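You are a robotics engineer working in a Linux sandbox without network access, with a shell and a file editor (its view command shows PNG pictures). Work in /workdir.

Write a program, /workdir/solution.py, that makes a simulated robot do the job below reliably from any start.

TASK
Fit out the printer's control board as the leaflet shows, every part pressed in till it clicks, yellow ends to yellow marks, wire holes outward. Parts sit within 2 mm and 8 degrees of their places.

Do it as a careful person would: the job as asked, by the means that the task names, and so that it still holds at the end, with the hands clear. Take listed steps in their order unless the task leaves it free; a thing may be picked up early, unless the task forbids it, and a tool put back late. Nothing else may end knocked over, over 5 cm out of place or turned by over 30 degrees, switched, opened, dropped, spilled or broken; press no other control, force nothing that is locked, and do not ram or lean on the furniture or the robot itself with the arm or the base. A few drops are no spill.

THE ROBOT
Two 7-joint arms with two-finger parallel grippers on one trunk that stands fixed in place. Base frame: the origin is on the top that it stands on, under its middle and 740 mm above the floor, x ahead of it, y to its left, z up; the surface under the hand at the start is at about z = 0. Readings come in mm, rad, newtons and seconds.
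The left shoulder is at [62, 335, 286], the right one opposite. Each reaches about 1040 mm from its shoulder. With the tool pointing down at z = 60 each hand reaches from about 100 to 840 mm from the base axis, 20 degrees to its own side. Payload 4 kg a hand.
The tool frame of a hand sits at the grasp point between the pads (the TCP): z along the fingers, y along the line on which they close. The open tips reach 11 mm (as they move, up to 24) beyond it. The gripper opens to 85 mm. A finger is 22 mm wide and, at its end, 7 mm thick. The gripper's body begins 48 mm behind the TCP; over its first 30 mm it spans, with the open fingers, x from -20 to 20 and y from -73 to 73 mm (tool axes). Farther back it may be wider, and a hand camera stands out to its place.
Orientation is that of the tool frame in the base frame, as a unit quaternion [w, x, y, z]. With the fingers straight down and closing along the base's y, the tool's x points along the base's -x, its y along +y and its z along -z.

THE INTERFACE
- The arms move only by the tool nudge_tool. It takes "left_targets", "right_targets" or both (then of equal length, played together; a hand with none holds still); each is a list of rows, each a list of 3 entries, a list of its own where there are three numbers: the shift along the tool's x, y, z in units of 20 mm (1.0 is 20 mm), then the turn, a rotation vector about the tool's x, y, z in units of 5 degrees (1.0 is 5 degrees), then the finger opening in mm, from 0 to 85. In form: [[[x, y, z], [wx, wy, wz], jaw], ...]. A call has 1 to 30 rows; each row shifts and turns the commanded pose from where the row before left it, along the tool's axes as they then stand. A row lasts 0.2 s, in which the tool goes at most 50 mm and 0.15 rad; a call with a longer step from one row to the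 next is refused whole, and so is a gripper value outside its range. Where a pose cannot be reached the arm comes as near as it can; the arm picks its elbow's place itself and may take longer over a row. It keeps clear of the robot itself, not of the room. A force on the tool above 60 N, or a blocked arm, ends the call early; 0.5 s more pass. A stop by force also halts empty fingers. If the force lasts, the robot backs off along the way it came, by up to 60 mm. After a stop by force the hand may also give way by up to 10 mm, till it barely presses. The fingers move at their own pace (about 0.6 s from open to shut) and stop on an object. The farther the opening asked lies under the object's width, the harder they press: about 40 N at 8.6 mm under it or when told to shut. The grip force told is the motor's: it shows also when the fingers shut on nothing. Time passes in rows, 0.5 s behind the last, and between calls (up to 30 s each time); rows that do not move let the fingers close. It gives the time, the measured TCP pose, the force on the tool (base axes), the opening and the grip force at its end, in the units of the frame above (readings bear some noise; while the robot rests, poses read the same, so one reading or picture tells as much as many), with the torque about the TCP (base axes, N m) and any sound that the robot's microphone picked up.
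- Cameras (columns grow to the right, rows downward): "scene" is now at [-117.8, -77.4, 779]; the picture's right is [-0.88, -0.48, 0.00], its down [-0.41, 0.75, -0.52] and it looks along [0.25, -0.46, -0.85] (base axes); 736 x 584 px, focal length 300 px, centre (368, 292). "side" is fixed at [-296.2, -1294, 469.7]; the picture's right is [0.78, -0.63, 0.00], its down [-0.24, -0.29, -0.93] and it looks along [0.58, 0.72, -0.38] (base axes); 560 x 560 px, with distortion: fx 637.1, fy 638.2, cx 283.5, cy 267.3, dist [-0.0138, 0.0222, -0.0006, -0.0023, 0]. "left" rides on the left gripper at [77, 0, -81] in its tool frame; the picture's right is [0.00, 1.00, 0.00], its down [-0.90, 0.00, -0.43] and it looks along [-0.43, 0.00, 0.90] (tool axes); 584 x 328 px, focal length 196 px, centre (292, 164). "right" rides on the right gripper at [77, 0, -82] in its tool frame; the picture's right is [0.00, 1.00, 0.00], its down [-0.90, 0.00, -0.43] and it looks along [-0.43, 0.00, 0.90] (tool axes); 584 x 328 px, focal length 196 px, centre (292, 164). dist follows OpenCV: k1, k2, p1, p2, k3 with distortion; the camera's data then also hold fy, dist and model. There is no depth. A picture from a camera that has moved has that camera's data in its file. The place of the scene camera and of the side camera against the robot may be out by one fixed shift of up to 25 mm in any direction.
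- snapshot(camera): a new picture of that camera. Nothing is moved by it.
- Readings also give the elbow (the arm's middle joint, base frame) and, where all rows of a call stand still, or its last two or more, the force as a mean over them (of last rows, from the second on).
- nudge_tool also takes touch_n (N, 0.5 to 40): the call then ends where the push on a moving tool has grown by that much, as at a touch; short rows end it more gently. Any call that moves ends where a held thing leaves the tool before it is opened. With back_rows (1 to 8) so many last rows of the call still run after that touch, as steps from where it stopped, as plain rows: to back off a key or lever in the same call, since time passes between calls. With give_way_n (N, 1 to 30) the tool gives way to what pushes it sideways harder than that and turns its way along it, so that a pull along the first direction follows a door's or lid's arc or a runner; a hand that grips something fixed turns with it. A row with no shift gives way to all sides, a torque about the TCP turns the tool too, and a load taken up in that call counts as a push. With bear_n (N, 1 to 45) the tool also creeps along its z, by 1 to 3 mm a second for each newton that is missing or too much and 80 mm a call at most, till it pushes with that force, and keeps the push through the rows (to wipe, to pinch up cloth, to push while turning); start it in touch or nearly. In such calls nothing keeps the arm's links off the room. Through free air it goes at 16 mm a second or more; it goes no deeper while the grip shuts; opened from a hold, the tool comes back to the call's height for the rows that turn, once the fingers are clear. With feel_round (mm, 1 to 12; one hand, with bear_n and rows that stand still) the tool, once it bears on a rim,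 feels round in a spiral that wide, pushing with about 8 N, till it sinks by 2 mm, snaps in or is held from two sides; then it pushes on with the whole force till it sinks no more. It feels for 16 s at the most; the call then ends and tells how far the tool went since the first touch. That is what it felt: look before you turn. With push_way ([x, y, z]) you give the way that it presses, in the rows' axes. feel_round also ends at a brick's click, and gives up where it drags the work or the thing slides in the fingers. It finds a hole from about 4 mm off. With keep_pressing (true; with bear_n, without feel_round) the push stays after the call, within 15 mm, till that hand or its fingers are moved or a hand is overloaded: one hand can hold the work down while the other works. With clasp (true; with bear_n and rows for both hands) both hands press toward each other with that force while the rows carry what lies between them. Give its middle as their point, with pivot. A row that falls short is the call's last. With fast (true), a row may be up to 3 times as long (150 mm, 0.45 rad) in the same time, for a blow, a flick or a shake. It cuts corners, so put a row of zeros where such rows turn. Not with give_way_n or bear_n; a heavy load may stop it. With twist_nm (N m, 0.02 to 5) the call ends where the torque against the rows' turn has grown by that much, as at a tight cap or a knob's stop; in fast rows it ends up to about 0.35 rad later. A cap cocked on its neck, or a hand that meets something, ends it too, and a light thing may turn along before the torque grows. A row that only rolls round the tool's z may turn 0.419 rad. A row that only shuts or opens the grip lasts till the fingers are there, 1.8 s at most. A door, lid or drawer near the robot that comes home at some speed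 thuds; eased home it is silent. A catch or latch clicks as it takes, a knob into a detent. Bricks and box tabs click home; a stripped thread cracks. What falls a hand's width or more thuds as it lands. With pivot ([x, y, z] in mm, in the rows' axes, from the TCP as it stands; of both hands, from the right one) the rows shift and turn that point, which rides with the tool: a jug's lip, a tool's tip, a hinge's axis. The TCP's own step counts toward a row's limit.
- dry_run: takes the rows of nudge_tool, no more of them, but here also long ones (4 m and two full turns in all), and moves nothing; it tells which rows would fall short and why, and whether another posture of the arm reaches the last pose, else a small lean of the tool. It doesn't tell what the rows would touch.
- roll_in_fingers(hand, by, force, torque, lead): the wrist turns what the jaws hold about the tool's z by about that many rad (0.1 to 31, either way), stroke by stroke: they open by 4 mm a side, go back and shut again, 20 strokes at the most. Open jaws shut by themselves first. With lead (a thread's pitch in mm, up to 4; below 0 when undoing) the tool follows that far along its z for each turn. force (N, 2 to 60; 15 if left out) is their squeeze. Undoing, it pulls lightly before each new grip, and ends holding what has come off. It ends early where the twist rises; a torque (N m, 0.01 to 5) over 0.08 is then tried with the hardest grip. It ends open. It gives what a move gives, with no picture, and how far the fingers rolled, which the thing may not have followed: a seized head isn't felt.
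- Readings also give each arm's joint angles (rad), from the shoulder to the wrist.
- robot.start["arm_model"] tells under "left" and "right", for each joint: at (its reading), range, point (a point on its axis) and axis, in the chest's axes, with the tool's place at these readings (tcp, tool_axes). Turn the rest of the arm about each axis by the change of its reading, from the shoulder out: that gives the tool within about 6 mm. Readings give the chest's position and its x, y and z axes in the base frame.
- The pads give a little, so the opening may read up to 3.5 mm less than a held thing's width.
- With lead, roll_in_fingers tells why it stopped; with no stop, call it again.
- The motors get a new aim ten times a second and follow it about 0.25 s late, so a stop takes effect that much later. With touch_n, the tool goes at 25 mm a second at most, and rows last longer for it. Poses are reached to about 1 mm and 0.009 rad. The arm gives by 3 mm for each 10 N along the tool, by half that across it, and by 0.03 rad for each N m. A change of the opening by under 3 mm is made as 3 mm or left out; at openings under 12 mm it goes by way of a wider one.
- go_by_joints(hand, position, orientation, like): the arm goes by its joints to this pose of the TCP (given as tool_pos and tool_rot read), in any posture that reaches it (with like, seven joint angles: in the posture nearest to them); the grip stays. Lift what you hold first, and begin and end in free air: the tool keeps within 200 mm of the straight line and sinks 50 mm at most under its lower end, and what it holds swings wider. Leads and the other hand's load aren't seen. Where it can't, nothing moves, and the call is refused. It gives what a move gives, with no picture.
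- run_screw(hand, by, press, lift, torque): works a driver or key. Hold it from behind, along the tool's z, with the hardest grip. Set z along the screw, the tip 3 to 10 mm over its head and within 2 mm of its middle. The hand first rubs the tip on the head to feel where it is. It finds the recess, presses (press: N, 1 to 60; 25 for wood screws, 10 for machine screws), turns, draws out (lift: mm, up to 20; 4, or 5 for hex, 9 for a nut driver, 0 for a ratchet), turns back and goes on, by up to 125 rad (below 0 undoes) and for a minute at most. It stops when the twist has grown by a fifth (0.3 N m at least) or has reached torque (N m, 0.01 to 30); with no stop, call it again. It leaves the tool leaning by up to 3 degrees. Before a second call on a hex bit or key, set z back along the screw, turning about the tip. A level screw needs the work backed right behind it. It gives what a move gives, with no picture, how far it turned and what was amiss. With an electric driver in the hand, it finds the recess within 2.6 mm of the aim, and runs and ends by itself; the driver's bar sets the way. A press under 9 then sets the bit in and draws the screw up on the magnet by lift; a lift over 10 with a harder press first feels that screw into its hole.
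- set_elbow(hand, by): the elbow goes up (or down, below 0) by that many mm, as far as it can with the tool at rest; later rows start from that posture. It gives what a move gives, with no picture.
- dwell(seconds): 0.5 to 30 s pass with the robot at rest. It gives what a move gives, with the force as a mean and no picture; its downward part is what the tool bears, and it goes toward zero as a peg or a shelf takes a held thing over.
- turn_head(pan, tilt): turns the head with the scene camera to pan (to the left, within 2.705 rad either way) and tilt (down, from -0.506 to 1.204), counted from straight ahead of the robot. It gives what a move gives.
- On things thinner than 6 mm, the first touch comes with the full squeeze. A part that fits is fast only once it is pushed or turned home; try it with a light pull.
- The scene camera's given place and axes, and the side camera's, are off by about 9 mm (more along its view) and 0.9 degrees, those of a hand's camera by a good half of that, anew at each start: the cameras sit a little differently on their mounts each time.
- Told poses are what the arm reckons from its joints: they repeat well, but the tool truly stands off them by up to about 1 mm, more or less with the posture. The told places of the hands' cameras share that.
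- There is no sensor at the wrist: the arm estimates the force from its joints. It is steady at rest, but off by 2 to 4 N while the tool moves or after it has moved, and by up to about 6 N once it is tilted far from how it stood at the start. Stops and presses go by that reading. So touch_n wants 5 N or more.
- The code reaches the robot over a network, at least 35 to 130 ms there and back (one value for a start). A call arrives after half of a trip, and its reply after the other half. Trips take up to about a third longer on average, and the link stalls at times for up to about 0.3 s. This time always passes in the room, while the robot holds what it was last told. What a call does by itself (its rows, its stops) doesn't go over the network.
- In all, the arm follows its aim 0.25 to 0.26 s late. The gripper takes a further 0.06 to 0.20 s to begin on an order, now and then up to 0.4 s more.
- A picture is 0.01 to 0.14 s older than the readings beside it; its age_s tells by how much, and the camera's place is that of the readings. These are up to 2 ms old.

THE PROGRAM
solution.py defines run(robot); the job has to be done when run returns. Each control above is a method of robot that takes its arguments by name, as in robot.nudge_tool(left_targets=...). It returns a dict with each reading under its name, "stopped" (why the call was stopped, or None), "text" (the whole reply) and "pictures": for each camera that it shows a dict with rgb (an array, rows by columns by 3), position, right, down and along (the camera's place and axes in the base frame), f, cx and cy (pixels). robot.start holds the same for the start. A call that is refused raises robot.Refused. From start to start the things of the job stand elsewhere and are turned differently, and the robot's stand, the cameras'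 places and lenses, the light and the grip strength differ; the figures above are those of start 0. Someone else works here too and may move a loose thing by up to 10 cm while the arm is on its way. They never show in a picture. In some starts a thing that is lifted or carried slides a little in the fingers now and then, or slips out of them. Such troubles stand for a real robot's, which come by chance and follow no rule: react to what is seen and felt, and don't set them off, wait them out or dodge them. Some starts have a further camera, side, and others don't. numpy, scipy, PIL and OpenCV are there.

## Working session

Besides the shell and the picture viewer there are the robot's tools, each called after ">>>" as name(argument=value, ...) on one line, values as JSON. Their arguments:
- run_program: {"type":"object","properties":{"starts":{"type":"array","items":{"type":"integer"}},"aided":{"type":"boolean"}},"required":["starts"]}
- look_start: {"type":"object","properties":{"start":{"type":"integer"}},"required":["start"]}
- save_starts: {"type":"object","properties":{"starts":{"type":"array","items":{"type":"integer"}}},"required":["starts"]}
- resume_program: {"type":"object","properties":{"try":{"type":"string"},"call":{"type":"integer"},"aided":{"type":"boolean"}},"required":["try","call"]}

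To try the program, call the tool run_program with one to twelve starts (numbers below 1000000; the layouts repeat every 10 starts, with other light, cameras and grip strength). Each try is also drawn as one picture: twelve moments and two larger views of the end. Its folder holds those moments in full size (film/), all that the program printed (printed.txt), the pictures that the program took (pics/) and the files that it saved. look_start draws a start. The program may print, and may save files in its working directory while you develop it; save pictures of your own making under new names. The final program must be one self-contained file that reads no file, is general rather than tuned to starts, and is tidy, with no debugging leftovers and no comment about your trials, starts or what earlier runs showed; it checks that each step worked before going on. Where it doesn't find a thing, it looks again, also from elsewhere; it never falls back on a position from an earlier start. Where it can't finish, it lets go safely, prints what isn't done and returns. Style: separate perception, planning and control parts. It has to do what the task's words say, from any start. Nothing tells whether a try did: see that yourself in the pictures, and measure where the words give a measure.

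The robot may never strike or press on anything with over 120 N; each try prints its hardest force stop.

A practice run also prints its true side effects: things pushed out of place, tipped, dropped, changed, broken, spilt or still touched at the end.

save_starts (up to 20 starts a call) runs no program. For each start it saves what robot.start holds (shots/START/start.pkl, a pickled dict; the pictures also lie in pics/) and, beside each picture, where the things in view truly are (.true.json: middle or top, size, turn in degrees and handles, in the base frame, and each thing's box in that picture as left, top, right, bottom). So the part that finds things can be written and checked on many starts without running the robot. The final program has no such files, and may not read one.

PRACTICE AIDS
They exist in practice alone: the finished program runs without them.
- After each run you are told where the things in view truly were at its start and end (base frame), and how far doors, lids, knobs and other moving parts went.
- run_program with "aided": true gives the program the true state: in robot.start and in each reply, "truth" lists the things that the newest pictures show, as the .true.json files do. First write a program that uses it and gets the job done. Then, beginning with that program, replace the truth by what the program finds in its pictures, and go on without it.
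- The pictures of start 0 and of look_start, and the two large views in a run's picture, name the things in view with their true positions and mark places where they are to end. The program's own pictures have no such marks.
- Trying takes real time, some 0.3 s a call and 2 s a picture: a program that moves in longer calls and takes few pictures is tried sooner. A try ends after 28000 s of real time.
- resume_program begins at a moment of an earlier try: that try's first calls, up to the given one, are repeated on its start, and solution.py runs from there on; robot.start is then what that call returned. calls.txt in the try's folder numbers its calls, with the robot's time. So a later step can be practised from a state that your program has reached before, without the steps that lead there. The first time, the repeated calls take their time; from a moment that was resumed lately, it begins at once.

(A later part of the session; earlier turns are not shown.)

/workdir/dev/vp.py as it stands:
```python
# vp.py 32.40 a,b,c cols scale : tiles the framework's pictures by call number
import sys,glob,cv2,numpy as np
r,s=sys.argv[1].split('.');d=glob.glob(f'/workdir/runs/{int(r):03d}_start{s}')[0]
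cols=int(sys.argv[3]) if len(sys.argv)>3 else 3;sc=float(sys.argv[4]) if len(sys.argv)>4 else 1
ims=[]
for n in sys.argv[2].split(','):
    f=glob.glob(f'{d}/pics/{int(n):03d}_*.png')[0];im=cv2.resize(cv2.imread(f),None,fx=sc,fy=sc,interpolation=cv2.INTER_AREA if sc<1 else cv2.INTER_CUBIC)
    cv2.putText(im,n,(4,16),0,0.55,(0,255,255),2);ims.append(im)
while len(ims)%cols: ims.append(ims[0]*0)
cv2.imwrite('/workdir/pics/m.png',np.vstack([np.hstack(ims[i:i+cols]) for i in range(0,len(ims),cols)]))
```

```bash
cd /workdir && cat src/j_work.py
```

```text
# ======================================================================================
# Control: picking, laying down and pressing in
# ======================================================================================

PROBE_FORCE, FEEL_FORCE, PRESS_FORCE = 15.0, 18.0, 34.0


class Handling:
    """Carries out one move of one part; here with a rough hold, after which the part has to be read anew."""

    def __init__(self, crew, scout, part, move):
        self.crew, self.scout, self.bench = crew, scout, crew.bench
        self.part, self.move, self.kind, self.handle = part, move, part.kind, move.grasp.handle
        self.arm = crew.arms[move.hand]
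        self.picked_at = None

    def carry_out(self):
        try:
            self._reach()
            self._take()
            self._bring()
        except MISHAPS:
            if self.arm.load is not None:
                self._put_back()
            if self.part not in self.bench.parts:
                self.scout.lost_at += [self.picked_at[:3, 3], self.arm.tool[:3, 3]]
                self.scout.dropped.append((self.part, self.arm.dropped_near))
            raise

    def _go(self, tool):
        self.crew.go(self.arm.hand, tool)

    def _reach(self):
        """Brings the open fingers to just before the part."""
        if not self.scout.calibrate(self.arm.hand):
            raise Trouble(f'the {self.arm.hand} camera could not be brought over the board')
        self.crew.park(other_hand(self.arm.hand))
        self.arm.open_to(self.handle.width + 2 * self.move.opening)
        self._go(hover_over(self.part.pose @ self.move.grasp.tool))

    def _get_round(self):
        tool = self.part.pose @ self.move.grasp.tool
        steps = ((3, 26), (2, 20), (1, 14), (0.5, 9), (0, 5), (0, 2), (0, 0))
        left = self.arm.feel_along([shift(0, 0, up) @ tool @ shift(0, 0, -back) for up, back in steps], 11)
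        if left > 3.5 and not self.arm.readings['stopped']:
            left = self.arm.feel_along(straight(self.arm.tool, tool, 2), 11)
        if left > 3.5:
            self._let_go_where_it_lies('the fingers did not get round')

    def _take(self):
        self._get_round()
        self.arm.grip(0)
        if self.arm.gap < 3:
            self._let_go_where_it_lies('the fingers closed beside')
        self._lift(np.array([(*apply(inverse(self.arm.tool), self.part.centre), 18)]))

    def _lift(self, load):
        self.picked_at, holder = self.arm.tool, self.bench.holder_round(self.part)
        if holder is not None:
            self._pull_out(holder)
        self.bench.parts.remove(self.part)
        self.arm.load = load
        for way in way_up(self.part, replace(self.bench, holders=[]).clutter()):
            self.arm.line(shift(way) @ self.arm.tool, 10)

    def _pull_out(self, holder):
        """Draws the part's pins out of a holder, which is light and would come along if it were not held."""
        toward_middle = -np.sign(apply(inverse(holder), self.part.centre)[0]) * holder[:3, 0]
        loose = False
        with contextlib.suppress(NoWay), self.crew.holding_down(other_hand(self.arm.hand), holder, self.part.centre):
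            loose = self.arm.work_loose(toward_middle)
        if not loose:
            self._let_go_where_it_lies('the holder did not give up')

    def _let_go_where_it_lies(self, why):
        self.arm.open_to(max(self.arm.gap, self.handle.width + 2 * self.move.opening))
        self.arm.draw_back(hover_over(self.arm.tool))
        trouble = Trouble(f'{why} the {self.part.name}')
        self.part.forget()
        raise trouble

    def _bring(self):
        self._lay_down(self.move.end @ inverse(self.move.start) @ self.picked_at, 0.0)

    def _lay_down(self, tool, floor):
        """Lowers the hand to about this pose, till the part rests at the floor's height, and lets go."""
        self._go(shift(0, 0, 25) @ tool)
        self._lower(tool)
        self.part.pose = tool @ inverse(self.picked_at) @ self.part.pose
        self.bench.parts.append(self.part)
        self._release(self.move.opening)
        self.part.forget()

    def _lower(self, tool):
        self.arm.feel_along([shift(0, 0, z) @ tool for z in (17, 13, 10, 7, 4.5, 2.5, 1, 0, -0.5)], 10)

    def _put_back(self):
        """Lays the part down where it was taken, or failing that right under the hand."""
        with contextlib.suppress(Trouble):
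            self._lay_down(self.picked_at, self.part.hull[:, 2].min())
        with contextlib.suppress(Trouble):
            if self.arm.load is not None:
                self.arm.let_go()
        self.part.forget()

    def _release(self, opening, about=None):
        """Opens the fingers and draws them back; if a pose is given, from evenly round a part that stands there."""
        arm = self.arm
        arm.open_to(max(12.0, self.handle.width + 2 * opening))
        aside = 0 if about is None else apply(inverse(arm.tool) @ about, self.handle.middle)[1]
        if abs(aside) > 0.8:
            arm.line(arm.tool @ shift(0, np.clip(aside, -2.5, 2.5), 0))
        arm.draw_back(hover_over(arm.tool))


class FineHandling(Handling):
    """A move by one of the part's handles, in which its pose is kept track of: to a new rest, or into its seat."""

    held = first_sound = None

    def _look(self):
        return self.crew.look(self.arm.hand)

    def _tool_for(self, at, height=0.0):
        """The tool pose that has the held part so high over a pose."""
        return shift(0, 0, height) @ at @ inverse(self.held)

    def _confirm(self, least):
        """Refines the lying part's pose from a new view."""
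        reading = confirm(self.kind, self.part.pose, self._look(), self.bench.scenery(self.part))
        if reading.explained < least or not same_pose(self.kind, reading.pose, self.part.pose, 4, 10):
            return False
        self.part.pose = reading.pose
        return True

    def _take(self):
        arm, part = self.arm, self.part
        if not self._confirm(0.2):
            part.forget()
            raise Trouble(f'the {self.kind.name} no longer lies as it was seen')
        self._get_round()
        self._confirm(0.2)
        tool = part.pose @ self.move.grasp.tool
        if apart(arm.tool, tool)[0] > 0.7 and not arm.readings['stopped']:
            arm.line(tool, 2, touch_n=10)
        if self.bench.holder_round(part) is not None:
            arm.line(shift(0, 0, -4) @ tool, 0.7, touch_n=7)
            arm.line(shift(0, 0, 0.5) @ arm.tool)
        self.held = self._squared(inverse(arm.tool) @ part.pose)
        arm.grip(self.handle.width)
        if not -3.6 < arm.gap - self.handle.width < 1.8:
            self._let_go_where_it_lies('the fingers did not close rightly on')
        self._lift(placed(self.kind.balls(), self.held))

    def _squared(self, held):
        """The part's pose in the tool once the pads have closed on its handle."""
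        middle, axis = apply(held, self.handle.middle), held[:3, self.handle.axis]
        square = pose(Rotation.align_vectors([np.sign(axis[1]) * EY], [axis])[0].as_matrix())
        return shift(middle * (1, 0, 1)) @ square @ shift(-middle) @ held

    def _read_hold(self):
        """Looks how the part sits in the fingers; tells whether it was seen there."""
        reading = read_in_hand(self.kind, self.handle, self.held, self._look())
        if reading.explained > GOOD_READING:
            self.held, self.arm.load = reading.pose, placed(self.kind.balls(), reading.pose)
        return reading.explained > GOOD_READING

    def _bring(self):
        if self.move.seat:
            self._insert()
        else:
            self._lay_down(self._tool_for(self.move.end), 0.0)

    def _lay_down(self, tool, floor):
        self._go(shift(0, 0, 25) @ tool)
        if not self.kind.pale:
            self._read_hold()
        self._lower(shift(0, 0, max(floor - apply(tool @ self.held, self.kind.hull)[:, 2].min(), -0.8)) @ tool)
        flat = resting(self.kind, self.arm.tool @ self.held, [0.0], 15)
        self.part.pose = self.arm.tool @ self.held if flat is None else flat
        self.bench.parts.append(self.part)
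        self._release(self.move.opening)
        if flat is None or not self.part.sure or not self._confirm(GOOD_READING):
            self.part.forget()

    def _insert(self):
        arm = self.arm
        self._check_hold()
        self.first_sound = len(arm.sounds)
        goal = self._aim()
        free = arm.force
        with contextlib.suppress(Slipped):
            self._press_home(goal, min(len(self.part.failures), 2))
            if not self._clicked():
                arm.ease(free)
        if not self._clicked():
            arm.draw_back(shift(0, 0, 32) @ arm.tool)
            raise Trouble(f'the {self.kind.name} did not click in')
        clutter, arm.load = self.bench.clutter(), None
        self.part.pose, self.part.seat, self.part.checked = self.move.end, self.move.seat, False
        self.bench.parts.append(self.part)
        arm.ease(free)
        self._release(release_opening(arm.tool, self.handle.width, clutter), goal)

    def _check_hold(self):
        """Shows the held part to the camera against plain ground, and makes sure that it can still be seated so."""
        arm, middle = self.arm, apply(self.held, self.kind.middle)
        poses = (tool for ground in self.bench.backdrops(self.kind) for tool in itertools.islice(
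            showing_poses(self.crew.motion(arm.hand), arm.camera.mount, self._tool_for(self.move.end, 60), middle, ground), 0, 8, 4))
        for tool in poses:
            with contextlib.suppress(NoWay):
                self._go(tool)
                if self._read_hold():
                    break
        if not has_room(self._tool_for(self.move.end), self.handle.width, self.bench.clutter(), -1.0):
            raise Trouble(f'the {self.kind.name} has slid too far in the fingers')

    def _aim(self):
        """Brings the part to just over its seat, as the camera shows the board; gives the seat's pose."""
        arm, travel, board = self.arm, self.kind.travel, self.bench.board
        in_board, goal = inverse(board) @ self.move.end, self.move.end
        self._go(self._tool_for(goal, travel + 24))
        for heights in ((19, 14, 10, 7), (5,)):
            view = self._look()
            view = without(view, Solids.of(self.kind.shape, view.tool @ self.held).corners(), 4)
            goal = locate_board(self.bench.board_shape(), board, view, np.array(self.move.seat.place)) @ in_board
            arm.feel_along([self._tool_for(goal, travel + z) for z in heights], 11)
        for z in (3.2, 1.5):
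            if not arm.readings['stopped']:
                arm.line(self._tool_for(goal, travel + z), touch_n=11)
        return goal

    def _offset(self, goal):
        """How far the part is beside its seat, and how far its pins are in."""
        x, y, z = (inverse(goal) @ self.arm.tool @ self.held)[:3, 3]
        return np.hypot(x, y), self.kind.travel - z

    def _clicked(self):
        sounds = ''.join(self.arm.sounds[self.first_sound:])
        return sounds.rfind('snap') > sounds.rfind('pop')

    def _press_home(self, goal, attempt):
        """Presses lightly, feels for the holes if the pins stand on the rim, and presses hard only once they are in."""
        arm, travel = self.arm, self.kind.travel
        if self._clicked() or self._offset(goal)[1] < -3.5:
            return
        arm.press(PROBE_FORCE, 4)
        aside, depth = self._offset(goal)
        if not self._clicked() and aside < 3 and -2.5 < depth < 1.7:
            arm.press(FEEL_FORCE, 3, feel_round=2 + 0.5 * attempt)
        for force in (PRESS_FORCE, PRESS_FORCE + 3 * attempt):
            aside, depth = self._offset(goal)
            pins_in = aside < (3.2 if depth > 4 else 1.9 + 0.5 * attempt) and 1.3 - 0.4 * attempt < depth < travel + 4
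            if pins_in and not self._clicked():
                arm.press(force, max(travel - depth, 1))


# ======================================================================================
# The job
# ======================================================================================

class Job:
    """Fills the board's seats in the leaflet's order."""

    PATIENCE = 30

    def __init__(self, robot):
        self.bench = Bench(stepped_block(OPEN_ZONE[1] + 5, -2000, 2000))
        self.crew = Crew(robot, self.bench)
        self.scout = Scout(self.crew, self.bench, robot.start['pictures']['scene'])
        self.spent = dict.fromkeys(leaflet_seats(), 0)

    def work(self):
        self.scout.survey()
        shoulder = self.crew.arms[self.scout.main].chain.shoulder
        order = sorted(self.spent, key=lambda seat: (seat.step, abs(apply(self.bench.board, seat.place)[1] - shoulder[1])))
        self.spent = dict.fromkeys(order, 0)
        while seat := self._next_seat():
            self.spent[seat] += 1
            try:
                self._next_move(seat)
            except MISHAPS as trouble:
                print(f'{seat.label}: {trouble}')
                self.crew.parked.clear()
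                self.spent[seat] += self.PATIENCE // 2 if isinstance(trouble, NotFound) else 2

    def _next_seat(self):
        """The first open seat, once the finished steps have been looked over; all of them if a part was heard to pop out."""
        popped, self.crew.sounds[:] = 'pop' in ''.join(self.crew.sounds), []
        for part in self.bench.seated():
            part.checked &= not popped
        while True:
            seat = next((seat for seat, spent in self.spent.items() if spent < self.PATIENCE and not self.bench.is_filled(seat)), None)
            due = [part for part in self.bench.seated() if not part.checked and (popped or not seat or part.seat.step != seat.step)]
            if not due:
                return seat
            self.scout.check_seats([part for part in due if part.seat.step == due[0].seat.step])

    def _planner(self, planner, part, *more):
        motions = {hand: self.crew.motion(hand, True) for hand in HANDS}
        costs = {hand: np.inf if hand in self.scout.blind else 1.2 * (hand != self.scout.main) + (not arm.camera.calibrated)
                 for hand, arm in self.crew.arms.items()}
        return planner(self.bench, motions, costs, part, *more)

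    def _next_move(self, seat):
        self.scout.look_for_dropped()
        part, goal = self.scout.find(seat.kind), self.bench.board @ seat.pose
        if part.kind and same_pose(seat.kind, part.pose, goal, 1.2, 5):
            part.pose, part.seat, part.checked = goal, seat, False
            return
        part, move = self._choose_move(part, seat)
        try:
            (Handling if move.rough else FineHandling)(self.crew, self.scout, part, move).carry_out()
        except MISHAPS:
            part.failures.append(move)
            raise

    def _choose_move(self, part, seat):
        """The part's next move; if it offers no hold, that of a neighbour that may be in its way."""
        def gap(other):
            return other.solids().clearance(np.r_[part.centre, 0], 999)[()]
        neighbours = sorted((other for other in self.bench.loose() if other is not part and gap(other) < 110), key=gap)
        move = self._own_move(part, seat, False)
        for other in neighbours[:3]:
            if not move and not other.checked and other in self.bench.parts:
                self.scout.inspect(other)
        move = move or part in self.bench.parts and self._own_move(part, seat, True)
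        if move:
            return part, move
        for other in neighbours:
            if other.kind and other.checked and other in self.bench.parts:
                move = self._planner(MovePlanner, other, next(own for own in self.spent if own.kind is other.kind)).move_aside()
                if move:
                    return other, move
        part.forget()
        part.failures.append(None)
        raise Trouble(f'no grasp was found for the {seat.kind.name}')

    def _own_move(self, part, seat, or_rough):
        """A move by a handle; a rough one first where the part is hard to read or to take where it lies."""
        def fine():
            return self._planner(MovePlanner, part, seat).next_move() if part.kind is seat.kind else None

        def rough():
            return None if part.long else self._planner(ShiftPlanner, part).next_move()
        failed_here = sum(move is not None and apart(move.start, part.pose)[0] < 20 for move in part.failures)
        cramped = self.bench.clutter(part).clearance(np.r_[part.centre, 0])[()] < 25
        if not part.kind or failed_here % 3 == 2 or (cramped and not part.sure and not failed_here):
            return rough() or fine()
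        return fine() or (rough() if or_rough else None)

    def finish(self):
        """Takes both hands clear and tells what is left undone."""
        self.crew.parked.clear()
        for hand, arm in self.crew.arms.items():
            with contextlib.suppress(*MISHAPS):
                if arm.load is not None:
                    arm.let_go()
                self.crew.park(hand)
        undone = [f'{seat.label} ({seat.kind.name})' for seat in self.spent if not self.bench.is_filled(seat)]
        print('Not fitted: ' + ', '.join(undone) if undone else 'All parts are fitted.')


def run(robot):
    job = Job(robot)
    try:
        job.work()
    except MISHAPS as trouble:
        print(f'Stopped: {trouble}')
    finally:
        job.finish()
```

```bash
cd /workdir && python3 dev/vp.py 45.155 1076,1078,1084,1087,1089,1105 2 1.3 && cp pics/m.png pics/m155.png && python3 dev/vp.py 45.160 1722,1724,1732,1735,1737,1752 2 1.3 && cp pics/m.png pics/m160.png
```

```text
(no output)
```

View /workdir/pics/m155.png

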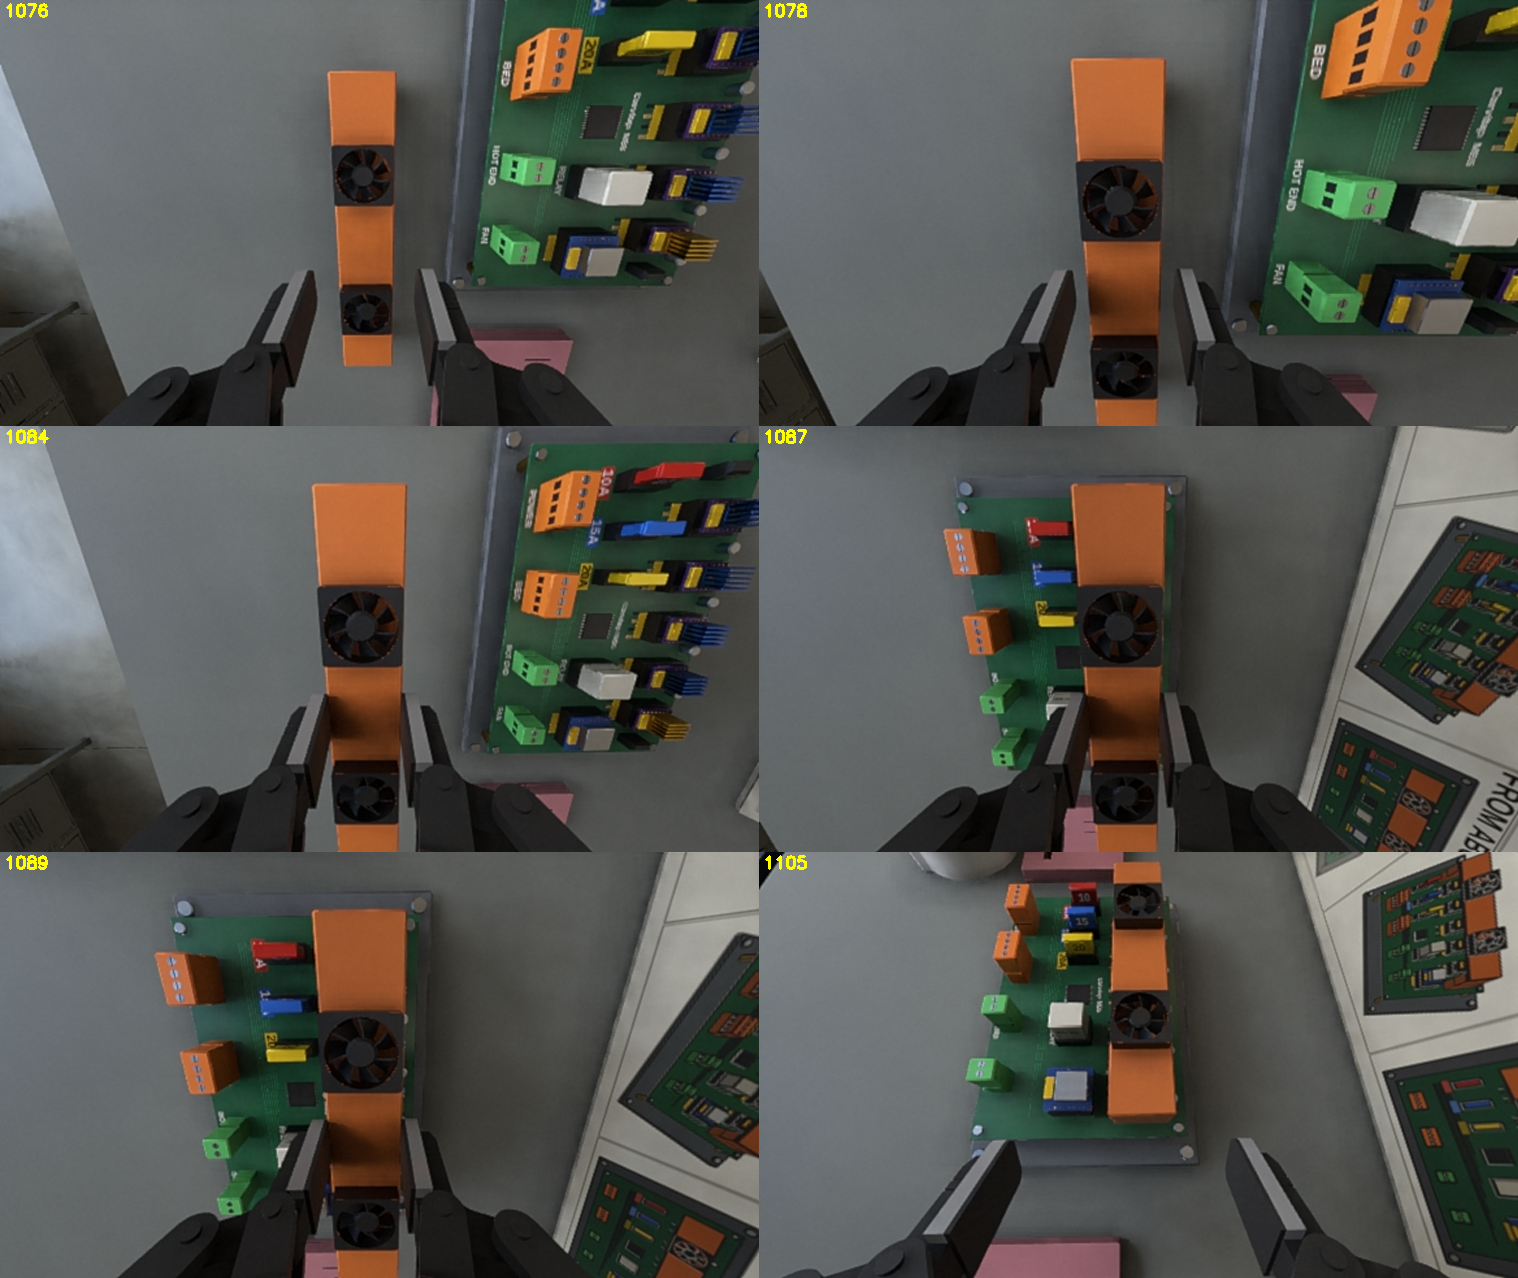

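View /workdir/pics/m160.png

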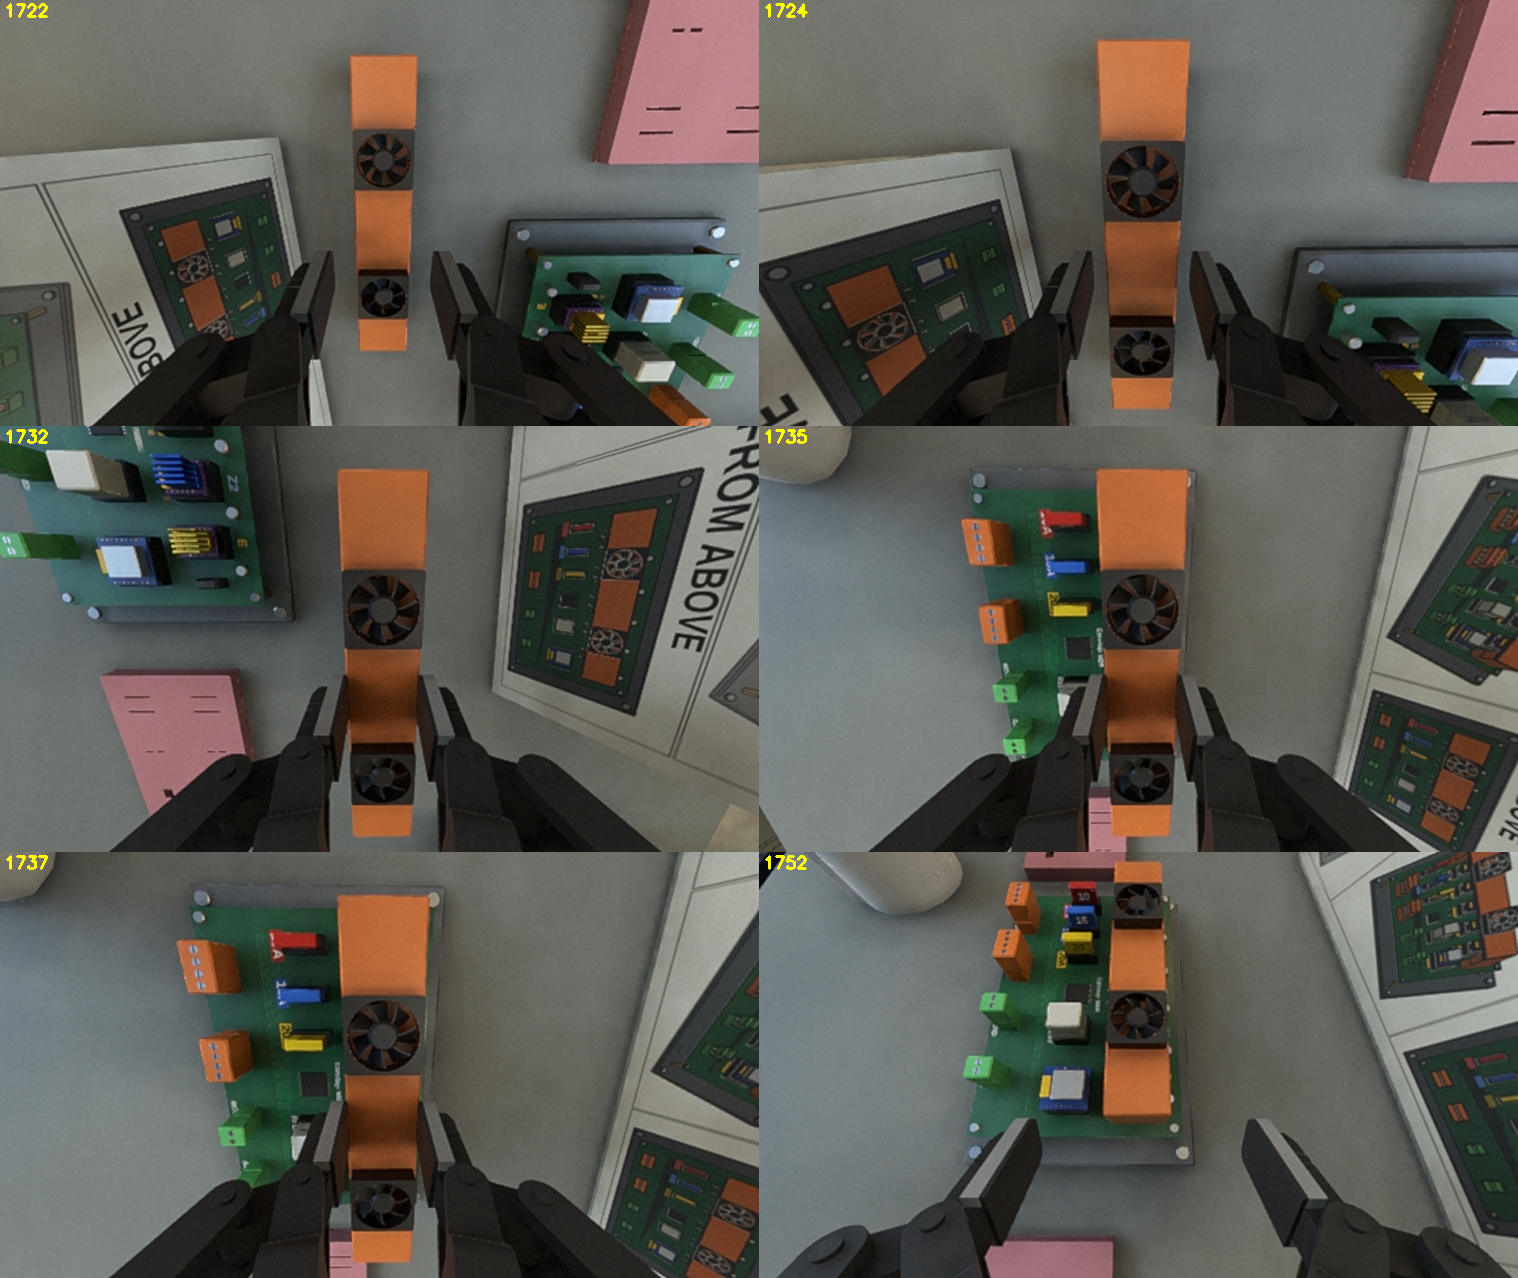

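```bash
cd /workdir && head -5 runs/045_start160/calls.txt; awk '{printf "%s:%s ", $1, substr($4,1,4)} NR%25==0{print ""}' runs/045_start160/calls.txt | head -34; ls runs/045_start160/pics/*.png | sed 's/.*\///; s/.png//; s/_right/r/; s/_left/l/' | sort -n | head -220 | tr '\n' ' '; cat runs/045_start160/pics/976_right.json
```

```text
1 6.8 s go_by_joints
2 13.7 s go_by_joints
3 14.4 s nudge_tool
4 18.7 s go_by_joints
5 18.8 s snapshot
1:go_b 2:go_b 3:nudg 4:go_b 5:snap 6:nudg 7:snap 8:nudg 9:snap 10:nudg 11:snap 12:go_b 13:nudg 14:snap 15:go_b 16:go_b 17:snap 18:go_b 19:go_b 20:go_b 21:go_b 22:nudg 23:snap 24:go_b 25:go_b 
26:go_b 27:snap 28:go_b 29:go_b 30:nudg 31:snap 32:nudg 33:go_b 34:snap 35:go_b 36:snap 37:go_b 38:nudg 39:snap 40:go_b 41:nudg 42:snap 43:nudg 44:snap 45:nudg 46:snap 47:nudg 48:go_b 49:go_b 50:nudg 
51:snap 52:nudg 53:snap 54:nudg 55:go_b 56:go_b 57:nudg 58:snap 59:nudg 60:go_b 61:go_b 62:go_b 63:go_b 64:go_b 65:go_b 66:go_b 67:nudg 68:snap 69:nudg 70:snap 71:nudg 72:snap 73:nudg 74:snap 75:nudg 
76:snap 77:nudg 78:snap 79:nudg 80:go_b 81:go_b 82:nudg 83:snap 84:nudg 85:snap 86:nudg 87:nudg 88:nudg 89:dry_ 90:nudg 91:nudg 92:set_ 93:snap 94:dry_ 95:nudg 96:nudg 97:snap 98:nudg 99:snap 100:nudg 
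101:nudg 102:nudg 103:nudg 104:nudg 105:nudg 106:nudg 107:nudg 108:go_b 109:go_b 110:go_b 111:go_b 112:go_b 113:nudg 114:go_b 115:snap 116:go_b 117:go_b 118:go_b 119:nudg 120:snap 121:nudg 122:go_b 123:go_b 124:nudg 125:snap 
126:nudg 127:go_b 128:go_b 129:nudg 130:snap 131:nudg 132:snap 133:go_b 134:go_b 135:nudg 136:snap 137:go_b 138:go_b 139:nudg 140:snap 141:nudg 142:snap 143:nudg 144:snap 145:nudg 146:snap 147:nudg 148:nudg 149:go_b 150:go_b 
151:nudg 152:snap 153:nudg 154:snap 155:nudg 156:nudg 157:dry_ 158:nudg 159:nudg 160:nudg 161:snap 162:nudg 163:nudg 164:nudg 165:nudg 166:nudg 167:go_b 168:go_b 169:go_b 170:go_b 171:nudg 172:snap 173:nudg 174:snap 175:nudg 
176:nudg 177:dry_ 178:nudg 179:nudg 180:nudg 181:snap 182:nudg 183:nudg 184:nudg 185:snap 186:nudg 187:go_b 188:go_b 189:go_b 190:go_b 191:nudg 192:snap 193:nudg 194:snap 195:nudg 196:nudg 197:dry_ 198:nudg 199:nudg 200:nudg 
201:snap 202:nudg 203:nudg 204:nudg 205:snap 206:nudg 207:nudg 208:go_b 209:go_b 210:nudg 211:snap 212:nudg 213:snap 214:nudg 215:nudg 216:dry_ 217:nudg 218:nudg 219:snap 220:dry_ 221:nudg 222:snap 223:nudg 224:nudg 225:nudg 
226:nudg 227:nudg 228:nudg 229:nudg 230:snap 231:go_b 232:nudg 233:snap 234:nudg 235:snap 236:nudg 237:snap 238:nudg 239:nudg 240:go_b 241:go_b 242:go_b 243:nudg 244:snap 245:nudg 246:snap 247:nudg 248:nudg 249:dry_ 250:nudg 
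251:nudg 252:nudg 253:snap 254:nudg 255:nudg 256:nudg 257:snap 258:nudg 259:nudg 260:go_b 261:go_b 262:go_b 263:nudg 264:snap 265:nudg 266:snap 267:nudg 268:nudg 269:dry_ 270:nudg 271:nudg 272:snap 273:dry_ 274:nudg 275:snap 
276:nudg 277:nudg 278:nudg 279:snap 280:nudg 281:nudg 282:nudg 283:nudg 284:nudg 285:nudg 286:nudg 287:snap 288:nudg 289:snap 290:nudg 291:snap 292:go_b 293:go_b 294:go_b 295:nudg 296:snap 297:nudg 298:snap 299:nudg 300:snap 
301:nudg 302:snap 303:nudg 304:go_b 305:nudg 306:snap 307:nudg 308:nudg 309:go_b 310:go_b 311:nudg 312:snap 313:nudg 314:snap 315:nudg 316:nudg 317:dry_ 318:nudg 319:set_ 320:nudg 321:set_ 322:nudg 323:snap 324:nudg 325:nudg 
326:nudg 327:snap 328:nudg 329:nudg 330:go_b 331:go_b 332:go_b 333:nudg 334:snap 335:nudg 336:snap 337:nudg 338:snap 339:nudg 340:nudg 341:go_b 342:go_b 343:go_b 344:nudg 345:snap 346:nudg 347:snap 348:nudg 349:nudg 350:nudg 
351:dry_ 352:nudg 353:nudg 354:nudg 355:snap 356:dry_ 357:nudg 358:nudg 359:snap 360:nudg 361:snap 362:nudg 363:nudg 364:nudg 365:nudg 366:nudg 367:nudg 368:nudg 369:nudg 370:nudg 371:nudg 372:nudg 373:nudg 374:nudg 375:snap 
376:nudg 377:go_b 378:go_b 379:nudg 380:snap 381:nudg 382:snap 383:nudg 384:snap 385:nudg 386:snap 387:nudg 388:snap 389:nudg 390:snap 391:nudg 392:nudg 393:go_b 394:go_b 395:go_b 396:nudg 397:nudg 398:nudg 399:nudg 400:dry_ 
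401:nudg 402:nudg 403:set_ 404:nudg 405:nudg 406:nudg 407:nudg 408:nudg 409:snap 410:nudg 411:go_b 412:go_b 413:go_b 414:go_b 415:nudg 416:snap 417:nudg 418:snap 419:nudg 420:nudg 421:go_b 422:nudg 423:snap 424:nudg 425:snap 
426:nudg 427:nudg 428:dry_ 429:nudg 430:nudg 431:nudg 432:snap 433:dry_ 434:nudg 435:nudg 436:snap 437:nudg 438:snap 439:nudg 440:nudg 441:nudg 442:nudg 443:nudg 444:nudg 445:nudg 446:nudg 447:nudg 448:nudg 449:nudg 450:nudg 
451:nudg 452:snap 453:nudg 454:snap 455:nudg 456:snap 457:nudg 458:snap 459:nudg 460:snap 461:go_b 462:go_b 463:nudg 464:snap 465:nudg 466:go_b 467:snap 468:go_b 469:go_b 470:go_b 471:nudg 472:snap 473:nudg 474:go_b 475:go_b 
476:nudg 477:snap 478:nudg 479:snap 480:nudg 481:go_b 482:go_b 483:nudg 484:snap 485:nudg 486:go_b 487:nudg 488:snap 489:go_b 490:go_b 491:nudg 492:snap 493:nudg 494:go_b 495:go_b 496:nudg 497:snap 498:nudg 499:snap 500:nudg 
501:go_b 502:go_b 503:nudg 504:snap 505:nudg 506:snap 507:nudg 508:snap 509:nudg 510:snap 511:nudg 512:snap 513:nudg 514:snap 515:nudg 516:nudg 517:go_b 518:go_b 519:nudg 520:nudg 521:nudg 522:nudg 523:nudg 524:nudg 525:nudg 
526:snap 527:go_b 528:nudg 529:snap 530:nudg 531:snap 532:nudg 533:go_b 534:go_b 535:nudg 536:snap 537:nudg 538:snap 539:go_b 540:go_b 541:nudg 542:snap 543:nudg 544:go_b 545:snap 546:nudg 547:snap 548:go_b 549:go_b 550:nudg 
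551:snap 552:nudg 553:snap 554:nudg 555:go_b 556:go_b 557:nudg 558:snap 559:nudg 560:snap 561:nudg 562:go_b 563:go_b 564:nudg 565:snap 566:nudg 567:go_b 568:go_b 569:nudg 570:snap 571:nudg 572:snap 573:nudg 574:go_b 575:go_b 
576:go_b 577:nudg 578:snap 579:nudg 580:snap 581:nudg 582:snap 583:nudg 584:snap 585:nudg 586:go_b 587:go_b 588:nudg 589:snap 590:nudg 591:snap 592:go_b 593:go_b 594:go_b 595:go_b 596:nudg 597:snap 598:nudg 599:snap 600:nudg 
601:go_b 602:go_b 603:go_b 604:nudg 605:snap 606:nudg 607:go_b 608:go_b 609:go_b 610:go_b 611:nudg 612:snap 613:nudg 614:snap 615:nudg 616:go_b 617:nudg 618:snap 619:nudg 620:go_b 621:go_b 622:go_b 623:nudg 624:snap 625:nudg 
626:snap 627:nudg 628:snap 629:nudg 630:snap 631:nudg 632:snap 633:nudg 634:snap 635:nudg 636:snap 637:nudg 638:snap 639:go_b 640:go_b 641:nudg 642:snap 643:nudg 644:go_b 645:go_b 646:go_b 647:nudg 648:snap 649:nudg 650:snap 
651:nudg 652:snap 653:nudg 654:go_b 655:go_b 656:nudg 657:snap 658:nudg 659:snap 660:nudg 661:snap 662:go_b 663:go_b 664:nudg 665:snap 666:nudg 667:go_b 668:go_b 669:nudg 670:snap 671:nudg 672:snap 673:go_b 674:snap 675:go_b 
676:nudg 677:snap 678:nudg 679:snap 680:nudg 681:snap 682:nudg 683:go_b 684:nudg 685:snap 686:go_b 687:nudg 688:snap 689:go_b 690:go_b 691:go_b 692:go_b 693:nudg 694:snap 695:nudg 696:snap 697:nudg 698:snap 699:nudg 700:snap 
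701:nudg 702:snap 703:go_b 704:go_b 705:nudg 706:snap 707:nudg 708:go_b 709:snap 710:nudg 711:snap 712:nudg 713:snap 714:nudg 715:snap 716:nudg 717:go_b 718:go_b 719:nudg 720:snap 721:nudg 722:snap 723:go_b 724:go_b 725:nudg 
726:snap 727:nudg 728:go_b 729:go_b 730:go_b 731:go_b 732:go_b 733:go_b 734:nudg 735:snap 736:nudg 737:go_b 738:go_b 739:nudg 740:snap 741:nudg 742:snap 743:go_b 744:snap 745:go_b 746:nudg 747:snap 748:go_b 749:go_b 750:nudg 
751:snap 752:go_b 753:go_b 754:nudg 755:snap 756:go_b 757:nudg 758:snap 759:go_b 760:go_b 761:go_b 762:nudg 763:snap 764:nudg 765:snap 766:nudg 767:go_b 768:go_b 769:go_b 770:go_b 771:nudg 772:snap 773:nudg 774:go_b 775:go_b 
776:go_b 777:go_b 778:go_b 779:go_b 780:nudg 781:snap 782:nudg 783:snap 784:nudg 785:go_b 786:go_b 787:go_b 788:go_b 789:nudg 790:snap 791:nudg 792:go_b 793:go_b 794:go_b 795:go_b 796:nudg 797:snap 798:go_b 799:go_b 800:go_b 
801:go_b 802:nudg 803:snap 804:go_b 805:go_b 806:nudg 807:snap 808:nudg 809:snap 810:go_b 811:go_b 812:snap 813:nudg 814:snap 815:go_b 816:nudg 817:snap 818:go_b 819:go_b 820:nudg 821:snap 822:nudg 823:snap 824:nudg 825:snap 
826:nudg 827:snap 828:nudg 829:snap 830:nudg 831:snap 832:nudg 833:snap 834:nudg 835:snap 836:nudg 837:snap 838:nudg 839:go_b 840:snap 841:nudg 842:nudg 843:go_b 844:go_b 845:nudg 846:snap 847:nudg 848:snap 849:nudg 850:nudg 
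000_scene 000_side 000l 000r 008r 010r 012r 015r 018r 023r 031r 037r 042r 046r 048r 052r 056r 058r 060r 067r 069r 075r 088l 090l 092l 094l 096l 099l 105l 107l 117l 121l 123l 142r 147r 153r 159r 161r 165r 170r 172r 174r 176r 183r 185r 193r 205r 207r 215r 219r 227r 229r 236r 241r 247r 249r 256r 259r 267r 270r 272r 274r 282r 284r 291r 296r 303r 305r 312r 315r 319r 327r 329r 331r 337r 339r 341r 343r 347r 354r 356r 366r 370r 377r 379r 381r 389r 391r 399r 403r 405r 420r 425r 427r 429r 431r 434r 436r 456r 463r 465r 470r 473r 480r 484r 486r 500r 502r 504r 506r 508r 513r 516r 521r 526r 528r 533r 537r 542r 547r 549r 554r 556r 558r 560r 562r 565r 577r 580r 582r 588r 590r 594r 597r 599r 603r 605r 610r 612r 617r 622r 625r 631r 633r 635r 637r 642r 644r 650r 652r 659r 666r 668r 672r 678r 680r 682r 684r 686r 688r 690r 693r 697r 703r 705r 707r 712r 714r 716r 720r 725r 727r 729r 733r 735r 737r 741r 744r 750r 752r 754r 756r 758r 762r 765r 767r 769r 771r 777r 779r 783r 792r 797r 799r 801r 804r 808r 813r 816r 821r 823r 830r 839r 841r 848r 856r 862r 866r 868r 871r 873r 876r 880r 882r 884r 887r 889r 891r 893r 895r {"position": [303.9, -427.5, 118.6], "right": [-0.0013, 1.0, -0.0009], "down": [0.9026, 0.0016, 0.4306], "along": [0.4306, -0.0002, -0.9026], "f": 196.1, "cx": 292.0, "cy": 164.0, "age_s": 0.04}
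```

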